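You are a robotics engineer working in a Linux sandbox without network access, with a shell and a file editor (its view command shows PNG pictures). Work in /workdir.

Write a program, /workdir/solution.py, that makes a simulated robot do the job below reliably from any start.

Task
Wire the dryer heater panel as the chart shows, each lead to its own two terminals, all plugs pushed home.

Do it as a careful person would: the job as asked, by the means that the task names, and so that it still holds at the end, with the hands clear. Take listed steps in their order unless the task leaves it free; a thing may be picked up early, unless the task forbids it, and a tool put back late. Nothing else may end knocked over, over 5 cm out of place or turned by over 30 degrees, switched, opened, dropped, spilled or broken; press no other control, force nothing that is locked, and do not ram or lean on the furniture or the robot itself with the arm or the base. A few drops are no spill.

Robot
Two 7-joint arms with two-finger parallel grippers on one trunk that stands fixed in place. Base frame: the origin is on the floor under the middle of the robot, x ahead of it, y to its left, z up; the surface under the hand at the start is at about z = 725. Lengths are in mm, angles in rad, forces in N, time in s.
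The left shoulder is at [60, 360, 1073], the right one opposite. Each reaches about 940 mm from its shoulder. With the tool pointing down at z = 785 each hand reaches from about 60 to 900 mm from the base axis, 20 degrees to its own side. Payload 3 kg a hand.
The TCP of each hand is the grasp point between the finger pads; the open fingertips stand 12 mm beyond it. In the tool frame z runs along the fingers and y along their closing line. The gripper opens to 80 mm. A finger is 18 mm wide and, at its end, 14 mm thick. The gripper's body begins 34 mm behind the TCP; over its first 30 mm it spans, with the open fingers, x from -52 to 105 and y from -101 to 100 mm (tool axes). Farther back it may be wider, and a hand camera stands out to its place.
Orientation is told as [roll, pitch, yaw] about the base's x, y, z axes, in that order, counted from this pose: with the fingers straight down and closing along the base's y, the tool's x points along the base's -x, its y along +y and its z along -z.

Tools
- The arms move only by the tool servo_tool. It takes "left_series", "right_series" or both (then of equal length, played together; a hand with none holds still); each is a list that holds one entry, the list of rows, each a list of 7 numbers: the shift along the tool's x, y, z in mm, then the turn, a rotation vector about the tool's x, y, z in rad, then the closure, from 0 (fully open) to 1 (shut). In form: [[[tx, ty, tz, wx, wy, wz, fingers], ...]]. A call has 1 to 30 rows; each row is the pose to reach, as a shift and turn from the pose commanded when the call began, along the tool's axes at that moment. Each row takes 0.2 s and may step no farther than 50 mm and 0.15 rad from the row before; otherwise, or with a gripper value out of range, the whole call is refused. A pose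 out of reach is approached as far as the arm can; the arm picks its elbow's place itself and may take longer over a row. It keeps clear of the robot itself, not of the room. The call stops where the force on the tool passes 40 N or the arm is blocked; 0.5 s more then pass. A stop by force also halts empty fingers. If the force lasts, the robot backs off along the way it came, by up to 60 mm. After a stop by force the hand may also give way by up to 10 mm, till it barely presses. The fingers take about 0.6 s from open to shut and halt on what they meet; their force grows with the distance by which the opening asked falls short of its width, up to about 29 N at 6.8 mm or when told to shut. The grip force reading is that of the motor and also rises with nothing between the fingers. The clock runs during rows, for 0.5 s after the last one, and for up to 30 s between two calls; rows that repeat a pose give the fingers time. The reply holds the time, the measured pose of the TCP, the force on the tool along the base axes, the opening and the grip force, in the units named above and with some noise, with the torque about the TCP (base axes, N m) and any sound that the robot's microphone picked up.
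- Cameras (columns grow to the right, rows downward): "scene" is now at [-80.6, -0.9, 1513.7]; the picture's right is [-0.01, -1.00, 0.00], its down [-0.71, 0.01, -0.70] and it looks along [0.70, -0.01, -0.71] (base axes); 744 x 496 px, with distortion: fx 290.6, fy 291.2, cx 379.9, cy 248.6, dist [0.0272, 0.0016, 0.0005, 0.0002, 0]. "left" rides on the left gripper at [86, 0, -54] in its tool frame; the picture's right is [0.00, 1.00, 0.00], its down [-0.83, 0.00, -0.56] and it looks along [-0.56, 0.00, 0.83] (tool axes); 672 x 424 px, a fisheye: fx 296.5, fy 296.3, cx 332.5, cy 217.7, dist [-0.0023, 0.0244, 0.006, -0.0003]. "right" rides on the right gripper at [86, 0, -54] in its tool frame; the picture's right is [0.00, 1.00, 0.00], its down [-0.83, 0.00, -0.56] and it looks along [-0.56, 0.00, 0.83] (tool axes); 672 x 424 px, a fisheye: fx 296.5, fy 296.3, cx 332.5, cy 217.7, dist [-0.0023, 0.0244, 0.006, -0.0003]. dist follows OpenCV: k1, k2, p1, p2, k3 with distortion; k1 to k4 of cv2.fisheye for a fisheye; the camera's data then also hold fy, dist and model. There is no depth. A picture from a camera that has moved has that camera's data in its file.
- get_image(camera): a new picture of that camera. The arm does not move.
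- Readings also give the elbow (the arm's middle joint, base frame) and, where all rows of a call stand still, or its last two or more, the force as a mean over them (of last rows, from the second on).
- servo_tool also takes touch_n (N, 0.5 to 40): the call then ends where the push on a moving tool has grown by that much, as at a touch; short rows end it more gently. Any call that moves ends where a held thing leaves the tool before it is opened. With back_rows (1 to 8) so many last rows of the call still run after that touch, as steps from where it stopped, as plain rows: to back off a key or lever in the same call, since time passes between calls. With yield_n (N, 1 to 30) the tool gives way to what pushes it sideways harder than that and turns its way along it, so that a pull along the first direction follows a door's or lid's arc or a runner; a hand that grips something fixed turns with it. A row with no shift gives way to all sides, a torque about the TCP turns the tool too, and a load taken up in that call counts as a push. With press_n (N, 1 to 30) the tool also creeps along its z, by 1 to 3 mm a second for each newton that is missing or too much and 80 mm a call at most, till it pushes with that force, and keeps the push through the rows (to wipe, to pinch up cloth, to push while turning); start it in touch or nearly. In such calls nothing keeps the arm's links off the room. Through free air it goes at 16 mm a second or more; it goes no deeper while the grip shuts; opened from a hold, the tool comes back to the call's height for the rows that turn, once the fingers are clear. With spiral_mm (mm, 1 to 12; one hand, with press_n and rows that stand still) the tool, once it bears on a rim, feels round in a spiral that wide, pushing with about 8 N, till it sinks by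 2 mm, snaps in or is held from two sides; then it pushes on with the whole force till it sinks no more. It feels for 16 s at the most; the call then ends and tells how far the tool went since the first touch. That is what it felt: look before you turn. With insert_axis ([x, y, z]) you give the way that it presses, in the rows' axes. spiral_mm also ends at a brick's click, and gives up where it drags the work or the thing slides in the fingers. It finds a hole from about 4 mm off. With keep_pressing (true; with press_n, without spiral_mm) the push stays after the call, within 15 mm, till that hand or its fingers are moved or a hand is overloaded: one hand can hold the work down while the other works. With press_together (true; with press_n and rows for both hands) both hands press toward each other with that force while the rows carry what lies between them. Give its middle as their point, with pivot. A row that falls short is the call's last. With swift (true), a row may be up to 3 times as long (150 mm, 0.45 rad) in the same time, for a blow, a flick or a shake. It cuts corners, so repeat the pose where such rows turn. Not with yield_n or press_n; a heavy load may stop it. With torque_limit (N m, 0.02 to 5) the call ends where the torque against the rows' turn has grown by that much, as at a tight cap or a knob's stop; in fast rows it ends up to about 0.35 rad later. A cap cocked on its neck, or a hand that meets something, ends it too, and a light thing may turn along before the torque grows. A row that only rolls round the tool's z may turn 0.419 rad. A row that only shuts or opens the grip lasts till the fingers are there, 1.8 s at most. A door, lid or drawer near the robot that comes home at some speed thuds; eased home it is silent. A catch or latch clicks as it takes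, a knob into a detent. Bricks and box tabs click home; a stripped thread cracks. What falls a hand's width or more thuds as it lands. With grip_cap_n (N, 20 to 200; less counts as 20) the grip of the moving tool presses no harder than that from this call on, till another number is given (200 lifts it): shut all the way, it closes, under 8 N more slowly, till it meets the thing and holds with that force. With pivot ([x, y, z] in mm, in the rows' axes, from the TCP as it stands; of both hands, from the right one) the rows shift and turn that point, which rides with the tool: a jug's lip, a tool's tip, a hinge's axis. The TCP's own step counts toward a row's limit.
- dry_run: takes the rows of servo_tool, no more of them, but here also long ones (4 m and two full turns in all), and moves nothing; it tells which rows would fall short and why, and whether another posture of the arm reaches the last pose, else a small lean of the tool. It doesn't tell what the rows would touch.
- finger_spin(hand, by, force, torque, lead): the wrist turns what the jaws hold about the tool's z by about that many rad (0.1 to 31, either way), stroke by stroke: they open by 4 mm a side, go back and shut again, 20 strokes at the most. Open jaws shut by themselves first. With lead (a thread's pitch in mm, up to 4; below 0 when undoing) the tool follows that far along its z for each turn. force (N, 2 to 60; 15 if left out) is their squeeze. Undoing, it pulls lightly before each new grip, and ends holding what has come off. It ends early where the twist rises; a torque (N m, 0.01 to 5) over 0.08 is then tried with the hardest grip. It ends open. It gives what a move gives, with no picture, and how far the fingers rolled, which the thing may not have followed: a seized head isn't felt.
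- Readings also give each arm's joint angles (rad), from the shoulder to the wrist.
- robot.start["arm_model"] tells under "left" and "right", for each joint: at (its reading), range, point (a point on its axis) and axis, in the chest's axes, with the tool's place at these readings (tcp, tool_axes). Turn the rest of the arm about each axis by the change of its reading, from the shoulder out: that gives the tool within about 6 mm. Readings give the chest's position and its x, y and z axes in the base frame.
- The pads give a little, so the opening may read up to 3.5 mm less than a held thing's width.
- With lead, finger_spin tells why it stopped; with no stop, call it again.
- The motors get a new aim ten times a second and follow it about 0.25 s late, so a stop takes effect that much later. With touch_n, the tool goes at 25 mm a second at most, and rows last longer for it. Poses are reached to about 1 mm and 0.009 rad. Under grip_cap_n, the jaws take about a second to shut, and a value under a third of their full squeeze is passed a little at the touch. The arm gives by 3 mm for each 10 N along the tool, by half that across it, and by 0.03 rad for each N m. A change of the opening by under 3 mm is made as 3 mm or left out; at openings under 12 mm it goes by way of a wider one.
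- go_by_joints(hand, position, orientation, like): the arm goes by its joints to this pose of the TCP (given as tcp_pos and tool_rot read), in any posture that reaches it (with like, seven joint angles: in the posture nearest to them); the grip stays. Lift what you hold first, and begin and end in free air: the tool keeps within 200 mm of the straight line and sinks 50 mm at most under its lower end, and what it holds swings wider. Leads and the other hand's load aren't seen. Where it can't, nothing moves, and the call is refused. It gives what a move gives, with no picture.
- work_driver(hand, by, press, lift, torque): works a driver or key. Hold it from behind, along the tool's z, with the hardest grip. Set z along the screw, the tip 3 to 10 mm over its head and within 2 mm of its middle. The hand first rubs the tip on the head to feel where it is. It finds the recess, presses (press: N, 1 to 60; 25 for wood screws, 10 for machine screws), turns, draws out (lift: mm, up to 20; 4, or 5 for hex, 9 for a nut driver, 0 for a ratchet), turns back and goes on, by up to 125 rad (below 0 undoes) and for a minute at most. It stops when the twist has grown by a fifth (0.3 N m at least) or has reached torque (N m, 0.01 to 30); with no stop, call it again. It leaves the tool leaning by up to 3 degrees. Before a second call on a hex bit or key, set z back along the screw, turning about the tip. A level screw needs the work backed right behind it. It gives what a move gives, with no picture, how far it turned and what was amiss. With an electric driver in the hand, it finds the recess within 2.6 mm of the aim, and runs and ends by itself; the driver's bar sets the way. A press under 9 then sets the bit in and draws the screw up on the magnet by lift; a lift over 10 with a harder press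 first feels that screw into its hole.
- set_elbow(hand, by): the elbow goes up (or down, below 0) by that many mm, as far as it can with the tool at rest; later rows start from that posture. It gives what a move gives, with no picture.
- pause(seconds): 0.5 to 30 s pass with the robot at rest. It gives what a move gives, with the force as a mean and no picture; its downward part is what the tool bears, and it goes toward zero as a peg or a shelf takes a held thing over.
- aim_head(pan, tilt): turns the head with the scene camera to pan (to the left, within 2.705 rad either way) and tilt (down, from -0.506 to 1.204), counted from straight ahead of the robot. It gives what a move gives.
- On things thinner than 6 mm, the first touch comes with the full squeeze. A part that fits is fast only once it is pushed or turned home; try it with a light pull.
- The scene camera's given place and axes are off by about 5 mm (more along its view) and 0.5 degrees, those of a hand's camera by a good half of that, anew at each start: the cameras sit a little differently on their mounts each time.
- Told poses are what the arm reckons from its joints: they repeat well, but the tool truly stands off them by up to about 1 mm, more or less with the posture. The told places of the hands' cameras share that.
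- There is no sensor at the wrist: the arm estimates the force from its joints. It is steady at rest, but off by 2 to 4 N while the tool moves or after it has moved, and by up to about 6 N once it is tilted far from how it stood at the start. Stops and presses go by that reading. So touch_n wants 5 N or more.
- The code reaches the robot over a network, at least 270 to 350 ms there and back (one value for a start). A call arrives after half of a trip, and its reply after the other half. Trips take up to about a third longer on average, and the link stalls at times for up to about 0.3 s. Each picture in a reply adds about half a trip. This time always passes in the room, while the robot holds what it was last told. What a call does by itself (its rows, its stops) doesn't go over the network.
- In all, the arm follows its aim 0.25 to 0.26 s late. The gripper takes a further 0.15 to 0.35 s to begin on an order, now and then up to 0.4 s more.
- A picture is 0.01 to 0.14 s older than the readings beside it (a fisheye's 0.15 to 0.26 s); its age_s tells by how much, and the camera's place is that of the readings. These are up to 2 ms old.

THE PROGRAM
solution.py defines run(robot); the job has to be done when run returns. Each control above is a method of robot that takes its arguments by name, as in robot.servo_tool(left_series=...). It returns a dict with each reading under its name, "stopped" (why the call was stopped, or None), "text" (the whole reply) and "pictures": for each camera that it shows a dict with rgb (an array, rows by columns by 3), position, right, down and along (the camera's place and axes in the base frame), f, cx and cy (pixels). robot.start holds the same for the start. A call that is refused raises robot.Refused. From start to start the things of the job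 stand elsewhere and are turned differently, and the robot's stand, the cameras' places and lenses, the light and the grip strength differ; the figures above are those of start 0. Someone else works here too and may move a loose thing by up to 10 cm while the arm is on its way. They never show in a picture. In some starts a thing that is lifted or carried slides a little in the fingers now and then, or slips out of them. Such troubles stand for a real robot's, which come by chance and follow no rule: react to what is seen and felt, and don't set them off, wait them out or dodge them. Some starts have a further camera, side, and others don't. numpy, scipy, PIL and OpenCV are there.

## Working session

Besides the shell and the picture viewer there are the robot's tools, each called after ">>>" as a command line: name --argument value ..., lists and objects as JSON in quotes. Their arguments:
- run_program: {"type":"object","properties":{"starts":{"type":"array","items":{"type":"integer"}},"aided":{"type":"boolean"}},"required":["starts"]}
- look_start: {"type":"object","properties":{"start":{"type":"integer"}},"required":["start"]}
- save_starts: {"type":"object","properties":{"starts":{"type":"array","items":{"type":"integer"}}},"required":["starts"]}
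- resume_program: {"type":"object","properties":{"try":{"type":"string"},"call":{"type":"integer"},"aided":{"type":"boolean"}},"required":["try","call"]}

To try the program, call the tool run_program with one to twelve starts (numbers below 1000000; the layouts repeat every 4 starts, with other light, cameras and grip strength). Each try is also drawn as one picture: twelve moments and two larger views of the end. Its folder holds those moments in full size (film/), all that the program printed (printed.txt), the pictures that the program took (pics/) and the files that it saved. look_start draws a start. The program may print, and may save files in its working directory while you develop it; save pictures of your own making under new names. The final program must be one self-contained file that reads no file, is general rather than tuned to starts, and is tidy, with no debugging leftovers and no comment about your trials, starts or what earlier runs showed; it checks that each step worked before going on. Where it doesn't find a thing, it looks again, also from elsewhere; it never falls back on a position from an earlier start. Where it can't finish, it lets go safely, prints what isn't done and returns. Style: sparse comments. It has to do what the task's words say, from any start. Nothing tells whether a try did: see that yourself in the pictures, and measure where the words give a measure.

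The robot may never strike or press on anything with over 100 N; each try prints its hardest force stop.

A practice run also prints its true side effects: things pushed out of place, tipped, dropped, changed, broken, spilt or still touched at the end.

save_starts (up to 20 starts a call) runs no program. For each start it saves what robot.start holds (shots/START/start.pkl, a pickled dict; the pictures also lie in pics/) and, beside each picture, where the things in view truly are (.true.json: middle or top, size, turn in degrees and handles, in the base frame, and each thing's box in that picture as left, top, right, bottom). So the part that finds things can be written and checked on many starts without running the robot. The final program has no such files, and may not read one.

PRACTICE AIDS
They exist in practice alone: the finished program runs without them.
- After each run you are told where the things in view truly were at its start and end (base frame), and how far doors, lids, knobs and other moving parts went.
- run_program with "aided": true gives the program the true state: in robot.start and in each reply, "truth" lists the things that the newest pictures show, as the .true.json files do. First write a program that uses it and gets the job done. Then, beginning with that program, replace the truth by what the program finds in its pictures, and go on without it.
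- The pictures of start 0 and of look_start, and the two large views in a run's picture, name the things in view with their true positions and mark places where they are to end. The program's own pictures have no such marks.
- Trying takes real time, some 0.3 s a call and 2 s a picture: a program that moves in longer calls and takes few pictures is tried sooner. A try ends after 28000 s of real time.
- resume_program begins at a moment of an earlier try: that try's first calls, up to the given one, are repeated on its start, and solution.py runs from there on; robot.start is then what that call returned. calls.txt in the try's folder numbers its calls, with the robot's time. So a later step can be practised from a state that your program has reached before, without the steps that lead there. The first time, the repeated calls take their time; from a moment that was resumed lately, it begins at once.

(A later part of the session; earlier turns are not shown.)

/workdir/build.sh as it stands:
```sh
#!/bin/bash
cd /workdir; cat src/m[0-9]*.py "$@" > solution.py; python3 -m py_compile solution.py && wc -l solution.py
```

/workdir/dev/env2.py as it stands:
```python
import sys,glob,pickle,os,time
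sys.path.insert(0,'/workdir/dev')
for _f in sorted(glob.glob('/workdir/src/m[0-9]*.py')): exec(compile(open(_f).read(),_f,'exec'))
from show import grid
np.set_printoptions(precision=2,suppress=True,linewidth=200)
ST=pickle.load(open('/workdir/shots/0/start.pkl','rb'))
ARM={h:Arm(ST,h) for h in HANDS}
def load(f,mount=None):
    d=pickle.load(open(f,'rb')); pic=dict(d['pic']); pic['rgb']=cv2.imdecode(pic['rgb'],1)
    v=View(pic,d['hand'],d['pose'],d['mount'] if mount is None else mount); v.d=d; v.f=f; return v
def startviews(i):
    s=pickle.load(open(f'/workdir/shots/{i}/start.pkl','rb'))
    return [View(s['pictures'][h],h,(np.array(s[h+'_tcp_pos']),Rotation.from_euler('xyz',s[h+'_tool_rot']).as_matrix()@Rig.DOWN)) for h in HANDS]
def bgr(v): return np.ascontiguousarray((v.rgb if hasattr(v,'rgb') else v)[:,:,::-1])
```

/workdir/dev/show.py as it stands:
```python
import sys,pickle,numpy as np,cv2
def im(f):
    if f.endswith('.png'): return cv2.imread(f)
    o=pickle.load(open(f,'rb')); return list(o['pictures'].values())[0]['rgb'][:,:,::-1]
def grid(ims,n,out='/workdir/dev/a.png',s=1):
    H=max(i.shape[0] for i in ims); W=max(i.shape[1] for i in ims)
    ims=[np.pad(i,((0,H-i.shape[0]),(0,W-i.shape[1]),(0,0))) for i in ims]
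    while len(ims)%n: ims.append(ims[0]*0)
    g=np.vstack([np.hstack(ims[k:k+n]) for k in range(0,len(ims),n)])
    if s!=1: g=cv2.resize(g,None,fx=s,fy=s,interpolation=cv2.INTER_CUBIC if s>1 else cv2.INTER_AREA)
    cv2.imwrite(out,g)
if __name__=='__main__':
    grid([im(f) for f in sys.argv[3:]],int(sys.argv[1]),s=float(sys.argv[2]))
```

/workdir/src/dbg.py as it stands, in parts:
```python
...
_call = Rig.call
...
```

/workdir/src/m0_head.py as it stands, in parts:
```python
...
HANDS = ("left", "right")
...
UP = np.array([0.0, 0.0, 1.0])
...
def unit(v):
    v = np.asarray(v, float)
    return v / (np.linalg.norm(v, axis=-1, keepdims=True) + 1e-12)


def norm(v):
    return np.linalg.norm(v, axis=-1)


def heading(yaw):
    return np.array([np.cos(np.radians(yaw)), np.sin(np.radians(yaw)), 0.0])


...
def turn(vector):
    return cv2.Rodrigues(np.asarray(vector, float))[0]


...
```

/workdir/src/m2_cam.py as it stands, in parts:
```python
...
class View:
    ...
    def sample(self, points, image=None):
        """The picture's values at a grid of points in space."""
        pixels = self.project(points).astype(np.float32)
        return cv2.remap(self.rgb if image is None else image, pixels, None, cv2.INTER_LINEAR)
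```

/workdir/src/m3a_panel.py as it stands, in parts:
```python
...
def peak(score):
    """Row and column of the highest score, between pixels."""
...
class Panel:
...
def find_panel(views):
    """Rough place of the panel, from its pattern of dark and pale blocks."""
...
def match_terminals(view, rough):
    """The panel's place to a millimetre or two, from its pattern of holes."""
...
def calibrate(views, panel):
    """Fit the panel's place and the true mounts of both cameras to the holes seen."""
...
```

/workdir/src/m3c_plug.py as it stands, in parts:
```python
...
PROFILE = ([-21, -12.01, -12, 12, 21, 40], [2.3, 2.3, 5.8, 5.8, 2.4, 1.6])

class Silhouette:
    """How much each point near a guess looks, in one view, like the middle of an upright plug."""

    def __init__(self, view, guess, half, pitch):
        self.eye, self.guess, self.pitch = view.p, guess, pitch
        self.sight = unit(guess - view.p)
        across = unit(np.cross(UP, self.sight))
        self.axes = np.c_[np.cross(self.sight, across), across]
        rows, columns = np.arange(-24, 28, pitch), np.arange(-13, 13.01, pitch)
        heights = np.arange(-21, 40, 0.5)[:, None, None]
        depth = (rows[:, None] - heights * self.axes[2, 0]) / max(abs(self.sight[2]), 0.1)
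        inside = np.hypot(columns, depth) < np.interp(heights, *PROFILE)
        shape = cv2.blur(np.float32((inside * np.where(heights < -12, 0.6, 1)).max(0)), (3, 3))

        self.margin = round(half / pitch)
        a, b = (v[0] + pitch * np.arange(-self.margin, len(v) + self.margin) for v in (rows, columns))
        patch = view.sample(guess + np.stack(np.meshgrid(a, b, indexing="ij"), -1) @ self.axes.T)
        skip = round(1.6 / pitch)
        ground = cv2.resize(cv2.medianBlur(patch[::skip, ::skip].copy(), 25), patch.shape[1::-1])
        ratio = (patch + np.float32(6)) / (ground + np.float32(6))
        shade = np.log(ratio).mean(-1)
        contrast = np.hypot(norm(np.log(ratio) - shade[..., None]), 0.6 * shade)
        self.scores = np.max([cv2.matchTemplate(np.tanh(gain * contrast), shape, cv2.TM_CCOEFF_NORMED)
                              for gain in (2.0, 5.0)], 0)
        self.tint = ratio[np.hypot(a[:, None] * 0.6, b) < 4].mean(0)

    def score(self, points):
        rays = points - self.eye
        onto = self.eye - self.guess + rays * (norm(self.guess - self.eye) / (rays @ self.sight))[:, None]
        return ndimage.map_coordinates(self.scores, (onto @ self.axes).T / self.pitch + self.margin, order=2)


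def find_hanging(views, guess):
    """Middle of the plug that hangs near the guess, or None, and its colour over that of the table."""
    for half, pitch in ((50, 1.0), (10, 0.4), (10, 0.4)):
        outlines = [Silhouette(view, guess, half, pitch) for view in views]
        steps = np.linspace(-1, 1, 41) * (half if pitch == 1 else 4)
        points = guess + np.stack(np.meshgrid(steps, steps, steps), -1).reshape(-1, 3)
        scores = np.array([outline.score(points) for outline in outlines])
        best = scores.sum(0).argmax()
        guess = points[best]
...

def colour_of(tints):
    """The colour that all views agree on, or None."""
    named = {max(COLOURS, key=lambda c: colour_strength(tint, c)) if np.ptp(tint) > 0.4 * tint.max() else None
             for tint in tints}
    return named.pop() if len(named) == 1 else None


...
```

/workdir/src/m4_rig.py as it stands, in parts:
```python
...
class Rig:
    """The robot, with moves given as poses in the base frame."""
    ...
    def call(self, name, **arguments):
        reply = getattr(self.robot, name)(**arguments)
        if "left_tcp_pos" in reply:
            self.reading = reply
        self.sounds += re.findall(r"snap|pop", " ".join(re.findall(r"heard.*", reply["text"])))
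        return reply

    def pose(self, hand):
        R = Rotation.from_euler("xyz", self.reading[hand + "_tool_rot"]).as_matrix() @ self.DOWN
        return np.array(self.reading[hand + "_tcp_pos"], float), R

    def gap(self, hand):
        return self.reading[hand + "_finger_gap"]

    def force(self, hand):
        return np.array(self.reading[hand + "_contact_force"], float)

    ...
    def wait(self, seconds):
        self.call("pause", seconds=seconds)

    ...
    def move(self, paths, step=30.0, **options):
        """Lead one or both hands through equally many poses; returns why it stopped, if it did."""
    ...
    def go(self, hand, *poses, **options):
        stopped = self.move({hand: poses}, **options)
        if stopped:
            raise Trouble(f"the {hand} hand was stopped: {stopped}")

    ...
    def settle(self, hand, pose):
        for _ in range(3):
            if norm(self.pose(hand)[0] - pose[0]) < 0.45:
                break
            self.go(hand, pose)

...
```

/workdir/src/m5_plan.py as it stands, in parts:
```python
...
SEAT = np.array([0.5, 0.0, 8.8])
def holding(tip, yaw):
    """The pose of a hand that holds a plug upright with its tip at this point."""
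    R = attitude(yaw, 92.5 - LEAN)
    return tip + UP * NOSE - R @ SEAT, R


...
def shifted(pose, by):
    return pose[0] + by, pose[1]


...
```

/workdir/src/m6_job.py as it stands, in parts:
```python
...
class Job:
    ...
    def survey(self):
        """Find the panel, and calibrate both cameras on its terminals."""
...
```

```bash
cd /workdir; ls runs/028_start22/film; python3 - <<'E'
exec(open('/workdir/dev/env2.py').read())
fs=sorted(glob.glob('runs/028_start22/film/*'))
for f in fs[-3:]: print(f,cv2.imread(f).shape)
for run in ('027_start20','027_start21','027_start22','027_start23'):
    vs=[load(f,np.zeros(6)) for f in sorted(glob.glob('runs/'+run+'/*survey*'))]
    rough=find_panel(vs[:2]); print(run,len(vs),rough and (rough.centre,rough.yaw))
    vs=vs[-8:]
    p=next(filter(None,(match_terminals(v,rough or Panel([740,30,761.5],0)) for v in vs))); print(p.centre,p.yaw)
    P,m=calibrate(vs,p); x,e,S=calibrate.info
    print(P.centre,P.yaw,[len(s) for s in S],'rms',np.sqrt((e[:2*sum(map(len,S))]**2).mean())*0.4); print({h:m[h]*[1,1,1,57,57,57] for h in m}); print(x[16:])
    print([np.round(v.pose[0]) for v in vs][:2])
E
```

```text
00_0s.png
01_27s.png
02_50s.png
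03_77s.png
04_107s.png
05_142s.png
06_185s.png
07_239s.png
08_299s.png
09_373s.png
10_443s.png
11_529s.png
runs/028_start22/film/09_373s.png (400, 640, 3)
runs/028_start22/film/10_443s.png (400, 640, 3)
runs/028_start22/film/11_529s.png (400, 640, 3)
027_start20 10 (array([727.65,  19.91, 761.5 ]), np.float64(-8.0))
[735.55  30.82 761.5 ] 0.0
[739.54  29.82 762.77] -0.1955178285295582 [8, 5, 10, 8, 10, 4, 10, 6] rms 0.199961185755926
{'left': array([-0.1 ,  4.36, -3.5 , -0.09,  0.12,  0.25]), 'right': array([ 4.37, -0.3 , -2.69, -0.24,  0.2 ,  0.  ])}
[ 0.07 -0.05  0.13 -0.1   0.88 -0.12  0.39 -0.05  0.02  0.1   0.09 -0.45 -0.08 -0.49  0.21 -1.11  1.89 -0.18  0.47 -0.14  0.15 -0.11 -2.66  0.22]
[array([662.,  44., 940.]), array([705., 155., 862.])]
027_start21 9 (array([737.18,  26.85, 761.5 ]), np.float64(6.0))
[738.5   27.69 761.5 ] 0.0
[739.97  29.57 762.03] -0.12224358323571499 [0, 8, 5, 11, 8, 10, 5, 10] rms 0.11072023370442202
{'left': array([-0.18, -1.28, -3.98, -0.04,  0.3 , -0.1 ]), 'right': array([ 2.29,  2.38,  0.03,  0.09, -0.18,  0.08])}
[-0.    0.   -0.   -0.09  0.03 -0.11  0.02 -0.16  0.12  0.11  0.11  0.24 -0.2   0.12 -0.1   0.05  0.31 -0.07  0.14 -0.35  0.12 -0.02 -0.07 -0.18]
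[array([ 581., -307., 1061.]), array([671.,  51., 940.])]
027_start22 9 (array([737.18,  26.85, 761.5 ]), np.float64(6.0))
[742.49  36.56 761.5 ] 0.0
[740.65  30.76 761.88] 0.03356858511161951 [1, 8, 5, 10, 8, 10, 4, 10] rms 0.13192958603799418
{'left': array([-4.18,  1.17,  2.81, -0.16, -0.19,  0.09]), 'right': array([-0.63, -1.96,  4.74, -0.33, -0.14, -0.2 ])}
[ 0.01 -0.02  0.   -0.17  0.43 -0.33 -0.3  -0.28  0.21  0.14  0.08  0.09 -0.02  0.12  0.15  0.18 -0.14 -0.   -0.1  -0.29 -0.07  0.25  0.13 -0.04]
[array([ 559., -252., 1007.]), array([671.,  51., 940.])]
027_start23 9 (array([737.18,  26.85, 761.5 ]), np.float64(6.0))
[739.6   30.63 761.5 ] 0.0
[740.31  30.17 761.64] 0.03372670611444244 [1, 8, 4, 11, 8, 10, 5, 9] rms 0.09309215104504137
{'left': array([ 0.25,  0.15,  3.35, -0.29, -0.45,  0.19]), 'right': array([ 1.37,  0.5 ,  1.55, -0.05, -0.04, -0.05])}
[-0.15  0.16  0.01 -0.11 -0.06  0.02 -0.06 -0.11  0.14  0.12  0.18  0.14 -0.2   0.23 -0.17  0.29 -0.11  0.01 -0.05 -0.27 -0.05  0.18 -0.02 -0.1 ]
[array([ 625., -303., 1077.]), array([671.,  50., 939.])]
```

View /workdir/runs/028_start22/film.png

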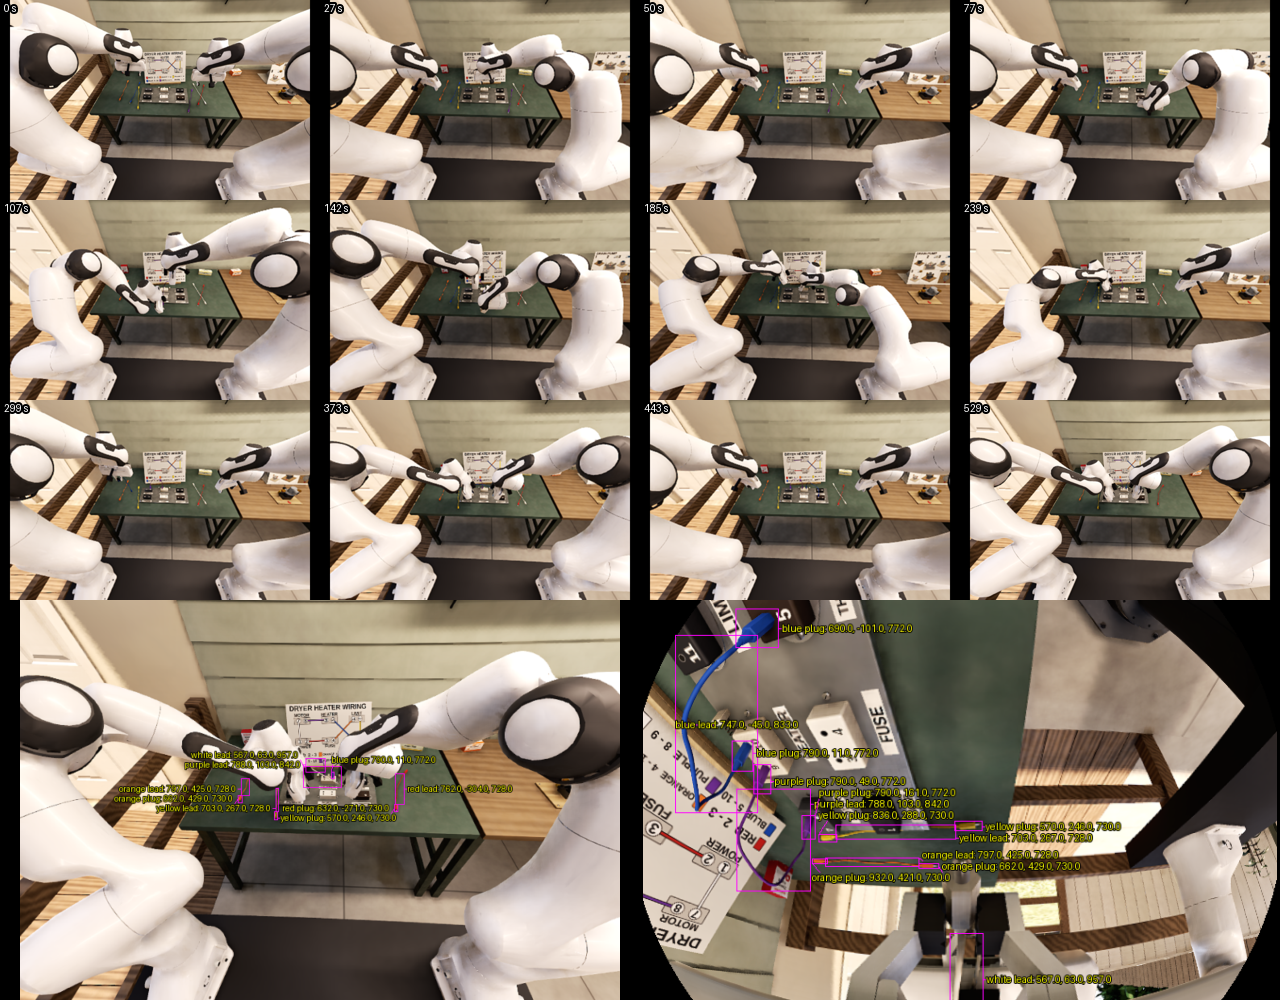

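```bash
cd /workdir; cat > dev/x7.py <<'E'
def run(robot):
    job=Job(robot); rig=job.rig; job.panel=Panel([740.,29.6,762.],-0.12); hand='right'; yaw=80; socket=job.panel.sockets[9]
    Rig.call=lambda self,name,**k:(setattr(self,'reply',_call(self,name,**k)),self.reply)[1]
    def inhand():
        o=rig.call('get_image',camera=hand); p,R=rig.pose(hand); T=[t for t in o['truth'] if t['name']=='blue plug']
        t=min(T,key=lambda t:norm(t['centre']-p)); d=R.T@(t['centre']-p)-SEAT
        return 'hand %.1f %.1f %.1f tilt %s gap %s'%(-.9*d[0]+.44*d[2],d[1],.44*d[0]+.9*d[2],t['tilt'],rig.gap(hand))
    print(inhand())
    for a,l in ((6,0),(3,0),(2,0),(1,0),(0,0),(-1,0),(-2,0),(-3,0),(-4,0),(-5,0),(-.8,1),(-.8,2),(-.8,3),(-.8,-2),(-.8,-3)):
        level=holding(socket+heading(yaw)*a+heading(yaw+90)*l,yaw)
        rig.go(hand,shifted(level,UP*8),step=10); rig.settle(hand,shifted(level,UP*8)); t=rig.reading['t']
        s=rig.move({hand:[shifted(level,-UP*4)]},step=1.0,touch_n=8)
        A=np.c_[heading(yaw),heading(yaw+90),UP]
        print((a,l),bool(s),(rig.pose(hand)[0]-level[0])@A,rig.force(hand)@A,'%.1fs'%(rig.reading['t']-t),rig.sounds)
        rig.go(hand,(np.r_[rig.pose(hand)[0][:2],level[0][2]+8],level[1]),step=5)
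    print(inhand())
    level=holding(socket-heading(yaw)*.8,yaw); rig.go(hand,shifted(level,UP*8),step=10); rig.settle(hand,shifted(level,UP*8))
    for d in np.arange(0,17,1.5):
        s=rig.move({hand:[shifted(level,-UP*d)]},step=1); rig.wait(.5)
        print(d,(rig.pose(hand)[0]-level[0])@A,rig.force(hand)@A,rig.sounds)
        if rig.force(hand)[2]>25: break
    print(inhand())
E
./build.sh src/dbg.py dev/x7.py
```

```text
1282 solution.py
```

>>> resume_program --try "runs/027_start21" --call 405 --aided true

```text
start 21: the program ran to its end; ended at 1019 s after 101 calls; force stops 1, the hardest at 40 N; side effects: heater blue lead a is still touched; heater blue lead b is still touched; heater blue lead is still touched; picture: runs/029_start21/film.png
truly, at the start (base frame, mm): red lead middle [771.0, -229.0, 729.0]; red plug middle [646.0, -280.0, 730.0], turned -166.0 degrees; red plug middle [895.0, -177.0, 730.0], turned -156.0 degrees; orange lead middle [770.0, 429.0, 728.0]; orange plug middle [636.0, 444.0, 730.0], turned -180.0 degrees; orange plug middle [904.0, 416.0, 730.0], turned 167.0 degrees; yellow lead middle [689.0, 289.0, 728.0]; yellow plug middle [554.0, 296.0, 730.0], turned -177.0 degrees; yellow plug middle [823.0, 283.0, 730.0], turned 170.0 degrees; blue lead middle [754.0, 327.0, 728.0]; blue plug middle [619.0, 333.0, 730.0], turned -175.0 degrees; blue plug middle [889.0, 323.0, 730.0], turned 172.0 degrees; purple lead middle [765.0, -235.0, 728.0]; purple plug middle [632.0, -218.0, 730.0], turned -171.0 degrees; purple plug middle [898.0, -251.0, 730.0], turned 172.0 degrees; white lead middle [678.0, -359.0, 728.0]
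truly, at the end (base frame, mm): red lead middle [766.0, -242.0, 728.0]; red plug middle [638.0, -284.0, 730.0], turned -161.0 degrees; red plug middle [888.0, -185.0, 730.0], turned -157.0 degrees; orange lead middle [770.0, 429.0, 728.0]; orange plug middle [636.0, 444.0, 730.0], turned -180.0 degrees; orange plug middle [904.0, 416.0, 730.0], turned 167.0 degrees; yellow lead middle [689.0, 289.0, 728.0]; yellow plug middle [554.0, 296.0, 730.0], turned -177.0 degrees; yellow plug middle [823.0, 283.0, 730.0], turned 170.0 degrees; blue lead middle [814.0, 69.0, 880.0]; blue plug middle [824.0, 136.0, 871.0], turned -92.0 degrees; blue plug middle [791.0, 11.0, 781.0], turned -101.0 degrees; purple lead middle [810.0, 100.0, 836.0]; purple plug middle [791.0, 49.0, 773.0], turned 100.0 degrees; purple plug middle [790.0, 160.0, 772.0], turned 121.0 degrees; white lead middle [755.0, 168.0, 812.0]
hand 1.2 0.9 3.7 tilt 0 gap 11.2
(6, 0) True [-0.4 -1.1  2.3] [ 0.4 -0.6  2.6] 3.1s []
(3, 0) True [ 0.6 -0.3  2.4] [0.4 0.1 3.3] 3.2s []
(2, 0) True [-0.4 -0.5  1.5] [ 0.4 -0.1  2.5] 2.8s []
(1, 0) True [-0.7 -0.7  0.3] [-0.2 -0.7  3.6] 3.5s []
(0, 0) False [ 0.5 -0.7 -0.5] [ 0.1 -0.1  8.9] 3.4s []
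(-1, 0) False [ 0.7 -0.5 -0.2] [ 0.8 -1.5  6.3] 3.2s []
(-2, 0) False [ 0.8 -0.3 -0.2] [ 2.3 -0.9  7.6] 3.2s []
(-3, 0) True [ 0.9 -0.5  0.2] [1.6 0.5 3.5] 3.7s []
(-4, 0) False [ 0.8 -0.4 -0.6] [ 1.2 -0.8  7.6] 3.3s []
(-5, 0) False [ 0.8 -0.1 -0.4] [ 2.5 -0.8  8.7] 3.3s []
(-0.8, 1) True [-0.2 -0.4  2.2] [-0.9  0.1  3. ] 3.2s []
(-0.8, 2) True [-0.2 -0.1  2. ] [0.7 0.3 1.1] 3.2s []
(-0.8, 3) True [ 0.3 -0.7  1.9] [ 0.3 -1.6  1.9] 3.2s []
(-0.8, -2) True [-0.  -0.1  2.1] [ 0.9 -0.9  1.9] 3.2s []
(-0.8, -3) True [-0.4 -0.1  2.1] [0.2 0.3 1.9] 3.1s []
hand 2.2 0.6 3.7 tilt 7 gap 11.2
0.0 [ 0.  -0.6  1.8] [-0.3  0.6  5.8] []
1.5 [-0.1 -0.6  1.8] [-0.3 -0.5 10. ] []
3.0 [-0.2 -0.8  1.7] [-1.3  1.3 13.3] []
4.5 [-0.2 -0.8  1.7] [-1.8  2.  14.9] []
6.0 [-0.2 -1.   1.7] [-2.6  3.4 18.1] []
7.5 [-0.2 -1.2  1.6] [-3.1  4.3 19.7] []
9.0 [-0.2 -1.2  1.5] [-3.2  3.6 22.7] []
10.5 [-0.2 -1.3  1.5] [-3.4  4.1 24.3] []
12.0 [-0.3 -1.4  1.5] [-4.3  5.4 27.4] []
hand 1.8 0.5 3.5 tilt 7 gap 11.3
```

```bash
cd /workdir; python3 - <<'E'
s=open('src/m3c_plug.py').read()
a=s.index('class Silhouette'); b=s.index('def colour_of')
s=s[:a]+'''class Silhouette:
    """How much each point near a guess looks, in one view, like the middle of a plug with this axis."""

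    def __init__(self, view, guess, axis, half, pitch):
        self.eye, self.guess, self.pitch = view.p, guess, pitch
        self.sight = unit(guess - view.p)
        across = unit(np.cross(axis, self.sight))
        self.axes = np.c_[np.cross(self.sight, across), across]
        rows, columns = np.arange(-24, 28, pitch), np.arange(-13, 13.01, pitch)
        heights = np.arange(-21, 40, 0.5)[:, None]
        depth = (rows - heights * (axis @ self.axes[:, 0])) / max(abs(axis @ self.sight), 0.1)
        spread = np.interp(heights, *PROFILE) ** 2 - depth ** 2
        pin, body = (np.sqrt(np.maximum(spread[part], 0)).max(0)[:, None] for part in (slice(18), slice(18, None)))
        pin, body = (np.clip((r - np.abs(columns)) / pitch + 0.5, 0, 1) * (r > 0) for r in (pin, body))
        shape = cv2.blur(np.float32(np.maximum(0.6 * pin, body)), (3, 3))

        self.margin = round(half / pitch)
        a, b = (v[0] + pitch * np.arange(-self.margin, len(v) + self.margin) for v in (rows, columns))
        patch = view.sample(guess + np.stack(np.meshgrid(a, b, indexing="ij"), -1) @ self.axes.T)
        skip = round(1.6 / pitch)
        ground = cv2.resize(cv2.medianBlur(patch[::skip, ::skip].copy(), 25), patch.shape[1::-1])
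        ratio = (patch + np.float32(6)) / (ground + np.float32(6))
        shade = np.log(ratio).mean(-1)
        contrast = np.hypot(norm(np.log(ratio) - shade[..., None]), 0.6 * shade)
        self.scores = np.max([cv2.matchTemplate(np.tanh(gain * contrast), shape, cv2.TM_CCOEFF_NORMED)
                              for gain in (2.0, 5.0)], 0)
        self.tint = ratio[np.hypot(a[:, None] * 0.6, b) < 4].mean(0)

    def score(self, points):
        rays = points - self.eye
        onto = self.eye - self.guess + rays * (norm(self.guess - self.eye) / (rays @ self.sight))[:, None]
        return ndimage.map_coordinates(self.scores, (onto @ self.axes).T / self.pitch + self.margin, order=2)


class Hanging:
    """The plug that hangs near a guess: its middle, its axis toward the cord, and its colour."""

    def __init__(self, views, guess):
        self.views = views
        tilts = [np.radians([a, b]) for a in (-25, 0, 25) for b in (-25, 0, 25)]
        _, self.middle, tilt = max((self.fit(guess, tilt, 55, 1.0, 55, 37) for tilt in tilts), key=price)
        for step in np.radians([12, 12, 8, 5, 3, 2]):
            tilts = tilt + step * np.array([[0, 0], [1, 0], [-1, 0], [0, 1], [0, -1]])
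            _, self.middle, tilt = max((self.fit(self.middle, tilt, 10, 0.4, 4, 17) for tilt in tilts), key=price)
        self.middle = self.fit(self.middle, tilt, 10, 0.4, 2, 21)[1]
        self.axis = turn(np.r_[tilt, 0]) @ UP

    def fit(self, guess, tilt, half, pitch, reach, count):
        outlines = [Silhouette(view, guess, turn(np.r_[tilt, 0]) @ UP, half, pitch) for view in self.views]
        steps = np.linspace(-reach, reach, count)
        points = guess + np.stack(np.meshgrid(steps, steps, steps), -1).reshape(-1, 3)
        scores = np.array([outline.score(points) for outline in outlines])
        best = scores.mean(0).argmax()
        self.found = scores[:, best].mean() > 0.55 and (scores.max(1) - scores[:, best]).mean() < 0.1
        self.scores = scores[:, best]
        self.colour = colour_of([outline.tint for outline in outlines])
        return scores[:, best].mean() - 0.05 * tilt @ tilt, points[best], tilt


'''+s[b:]
open('dev/m3c_new.py','w').write(s)
E
cat > dev/t12.py <<'E'
exec(open('/workdir/dev/env2.py').read()); exec(open('/workdir/dev/m3c_new.py').read())
for run,sel in (('027_start20',[0,1,2,4,6,13,14,15,16,17]),('027_start21',[2,3,4,5]),('027_start23',[0,3,4])):
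    fs=sorted(glob.glob('runs/'+run+'/*locate*'))
    for k in sel:
        vs=[load(f) for f in fs[3*k:3*k+3]]; t0=time.time(); h=Hanging(vs,np.array([568,29.5,795.]))
        T=[t for t in vs[2].d['truth'] if t['name']==vs[2].d['note']+' plug']; t=min(T,key=lambda t:t['centre'][2]) if T else None
        print(run[-2:],fs[3*k][-21:-11],vs[0].d['note'],h.found,h.scores,'tilt',np.degrees(np.arcsin(h.axis[:2])).round(),t and (t['tilt'],(h.middle-t['centre']).round(1).tolist()),'%.1fs'%(time.time()-t0))
def symmetry(v):
    y=np.arange(-34,34.01,.2); z=np.arange(-22,13,.5)
    pts=v.pose[0]+np.stack(np.broadcast_arrays(9.,y[None,:],z[:,None]),-1)@v.pose[1].T
    g=np.log(v.sample(pts).mean(-1).astype(np.float32)+15); g=cv2.GaussianBlur(g,(0,0),1.5); e=np.abs(np.gradient(g,axis=1)); e=np.tanh(e/ e.mean()/2).astype(np.float32)
    s=cv2.matchTemplate(e,np.ascontiguousarray(e[:,::-1][:,50:-50]),cv2.TM_CCOEFF_NORMED)
    return (peak(s)[1]-50)*.1,s.max()
for run in ('027_start20','027_start21','027_start22','027_start23','022_start3'):
    for h in HANDS:
        print(run,h,np.array([symmetry(load(f))[0] for f in sorted(glob.glob('runs/%s/*%s_hover*'%(run,h)))[:7]]))
E
python3 dev/t12.py
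```

```text
20 v0051_left purple True [0.97 0.96 0.68] tilt [-1.  5.] (2, [-0.9, 0.2, 1.5]) 0.7s
20 0072_right purple True [0.98 0.95 0.84] tilt [15. -3.] (16, [-1.3, 1.5, 2.9]) 0.7s
20 0147_right blue True [0.95 0.84 0.82] tilt [3. 0.] (1, [-1.8, 0.6, 2.1]) 0.7s
20 0227_right blue True [0.96 0.73 0.9 ] tilt [ 3. -7.] (7, [-1.4, 0.6, 2.6]) 0.7s
20 0279_right blue True [0.79 0.92 0.92] tilt [-22. -16.] (27, [-1.4, -1.3, 1.3]) 0.7s
20 0389_right blue True [0.76 0.93 0.93] tilt [-22. -16.] (28, [-1.4, -0.7, 1.2]) 0.7s
20 0396_right blue True [0.82 0.92 0.92] tilt [-22. -15.] (28, [-1.7, -1.0, 1.8]) 0.7s
20 v0452_left white True [0.89 0.83 0.86] tilt [-3.  5.] None 0.7s
20 0473_right white True [0.94 0.65 0.83] tilt [ 0. -3.] (2, [-1.9, -1.1, 2.2]) 0.7s
20 0555_right white True [0.82 0.81 0.89] tilt [-12. -15.] (19, [-1.7, -0.2, 2.4]) 0.7s
21 0099_right purple True [0.97 0.9  0.91] tilt [13. -3.] (15, [0.0, -0.0, 1.5]) 0.7s
21 v0176_left white True [0.83 0.47 0.9 ] tilt [-2.  3.] None 0.7s
21 0203_right white True [0.84 0.62 0.86] tilt [-2. -5.] None 0.7s
21 0288_right white True [0.79 0.63 0.84] tilt [-12.  -3.] None 0.7s
23 v0046_left purple True [0.97 0.89 0.88] tilt [-2.  5.] (1, [-0.4, 0.2, 0.4]) 0.7s
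23 v0161_left blue True [0.91 0.88 0.87] tilt [0. 6.] (4, [-0.1, 1.0, -0.6]) 0.7s
23 v0256_left blue True [0.91 0.89 0.94] tilt [ 5. 22.] (19, [0.6, 0.1, 1.1]) 0.7s
027_start20 left [-0.45 -0.25 -0.62 -0.64]
027_start20 right [1.6  1.63 1.7  2.04 1.52 2.3 ]
027_start21 left [ 0.41  0.83  0.56 -0.48 -0.55 -0.8  -0.09]
027_start21 right [0.99 0.2  0.25 1.31 0.44 1.4  1.43]
027_start22 left [-0.15  0.56  0.3   0.68  0.65]
027_start22 right [-0.25 -0.05  1.37 -0.58 -0.6 ]
027_start23 left [-0.37 -0.28 -0.24  0.37  0.58  0.8 ]
027_start23 right [-0.59 -0.95  0.61 -0.6  -0.81 -0.83]
022_start3 left [ 0.16 -0.15 -0.13 -0.53]
022_start3 right [-0.8  -0.36  0.49 -0.37]
```

```bash
cd /workdir; cp dev/m3c_new.py src/m3c_plug.py; python3 - <<'E'
s=open('/workdir/dev/t12.py').read()
exec(open('/workdir/dev/env2.py').read()); exec(s[s.index('def symmetry'):s.index("for run in ('027_start20','027_start21','027")])
for h in HANDS: print(h,np.array([symmetry(load(f))[0] for f in sorted(glob.glob('runs/027_start20/*%s_taken*'%h))]))
E
cat > dev/x8.py <<'E'
def run(robot):
    job=Job(robot); rig=job.rig; np.set_printoptions(precision=2)
    look=Rig.look; V=[]
    def twice(self,hand):
        p0=self.pose(hand); a=look(self,hand,'early'); self.wait(1); b=look(self,hand,'late'); V.append((a,b))
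        g=[np.float32(v.rgb[60:260,200:460].mean(-1)) for v in (a,b)]
        print(hand[0],'%.1f %.1f'%(norm(p0[0]-b.pose[0]),norm(a.pose[0]-b.pose[0])),'px %.1f'%norm(np.array(cv2.phaseCorrelate(*g)[0])),end='; ')
        return b
    Rig.look=twice
    job.survey(); x,e,S=calibrate.info
    print('\n',job.panel.centre,{h:rig.mount[h][:3] for h in HANDS},x[16:])
E
./build.sh src/dbg.py dev/x8.py
```

```text
left [-0.21 -0.25 -0.51]
right [1.51 1.54 1.25 1.13 1.17 1.43]
1284 solution.py
```

>>> run_program --starts '[20]' --aided true

```text
start 20: the program ran to its end; ended at 67 s after 42 calls; force stops 0; side effects: none; picture: runs/030_start20/film.png
truly, at the start (base frame, mm): red lead middle [766.0, -244.0, 728.0]; red plug middle [640.0, -283.0, 730.0], turned -173.0 degrees; red plug middle [882.0, -177.0, 730.0], turned -150.0 degrees; orange lead middle [742.0, 393.0, 728.0]; orange plug middle [609.0, 413.0, 730.0], turned 178.0 degrees; orange plug middle [875.0, 374.0, 730.0], turned 164.0 degrees; yellow lead middle [787.0, 302.0, 728.0]; yellow plug middle [652.0, 296.0, 730.0], turned -171.0 degrees; yellow plug middle [921.0, 309.0, 730.0], turned 176.0 degrees; blue lead middle [694.0, 272.0, 728.0]; blue plug middle [559.0, 267.0, 730.0], turned -170.0 degrees; blue plug middle [828.0, 278.0, 730.0], turned 177.0 degrees; purple lead middle [790.0, -241.0, 729.0]; purple plug middle [658.0, -212.0, 730.0], turned 160.0 degrees; purple plug middle [923.0, -261.0, 730.0], turned -174.0 degrees; white lead middle [792.0, -363.0, 728.0]
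truly, at the end (base frame, mm): red lead middle [766.0, -244.0, 728.0]; red plug middle [640.0, -283.0, 730.0], turned -173.0 degrees; red plug middle [882.0, -177.0, 730.0], turned -150.0 degrees; orange lead middle [742.0, 393.0, 728.0]; orange plug middle [609.0, 413.0, 730.0], turned 178.0 degrees; orange plug middle [875.0, 374.0, 730.0], turned 164.0 degrees; yellow lead middle [787.0, 302.0, 728.0]; yellow plug middle [652.0, 296.0, 730.0], turned -171.0 degrees; yellow plug middle [921.0, 309.0, 730.0], turned 176.0 degrees; blue lead middle [694.0, 272.0, 728.0]; blue plug middle [559.0, 267.0, 730.0], turned -170.0 degrees; blue plug middle [828.0, 278.0, 730.0], turned 177.0 degrees; purple lead middle [790.0, -241.0, 729.0]; purple plug middle [658.0, -212.0, 730.0], turned 160.0 degrees; purple plug middle [923.0, -261.0, 730.0], turned -174.0 degrees; white lead middle [792.0, -363.0, 728.0]
l 0.1 0.1 px 0.1; r 0.0 0.0 px 0.0; l 0.7 0.7 px 0.2; l 0.4 0.4 px 0.4; l 0.1 0.1 px 0.1; l 0.4 0.4 px 0.1; r 0.1 0.1 px 0.2; r 0.5 0.5 px 0.2; r 0.1 0.1 px 0.0; r 0.4 0.4 px 0.3; 
 [739.52  29.83 762.58] {'left': array([-0.15,  4.3 , -3.21]), 'right': array([ 4.17, -0.51, -2.43])} [ 0.2  -0.03  0.1  -0.06  0.88 -0.21  0.27  0.07 -0.19 -0.01 -0.14 -0.07 -0.19 -0.43  0.07 -0.82  2.19 -0.12  0.5  -0.1   0.25 -0.04 -2.78  0.21]
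```

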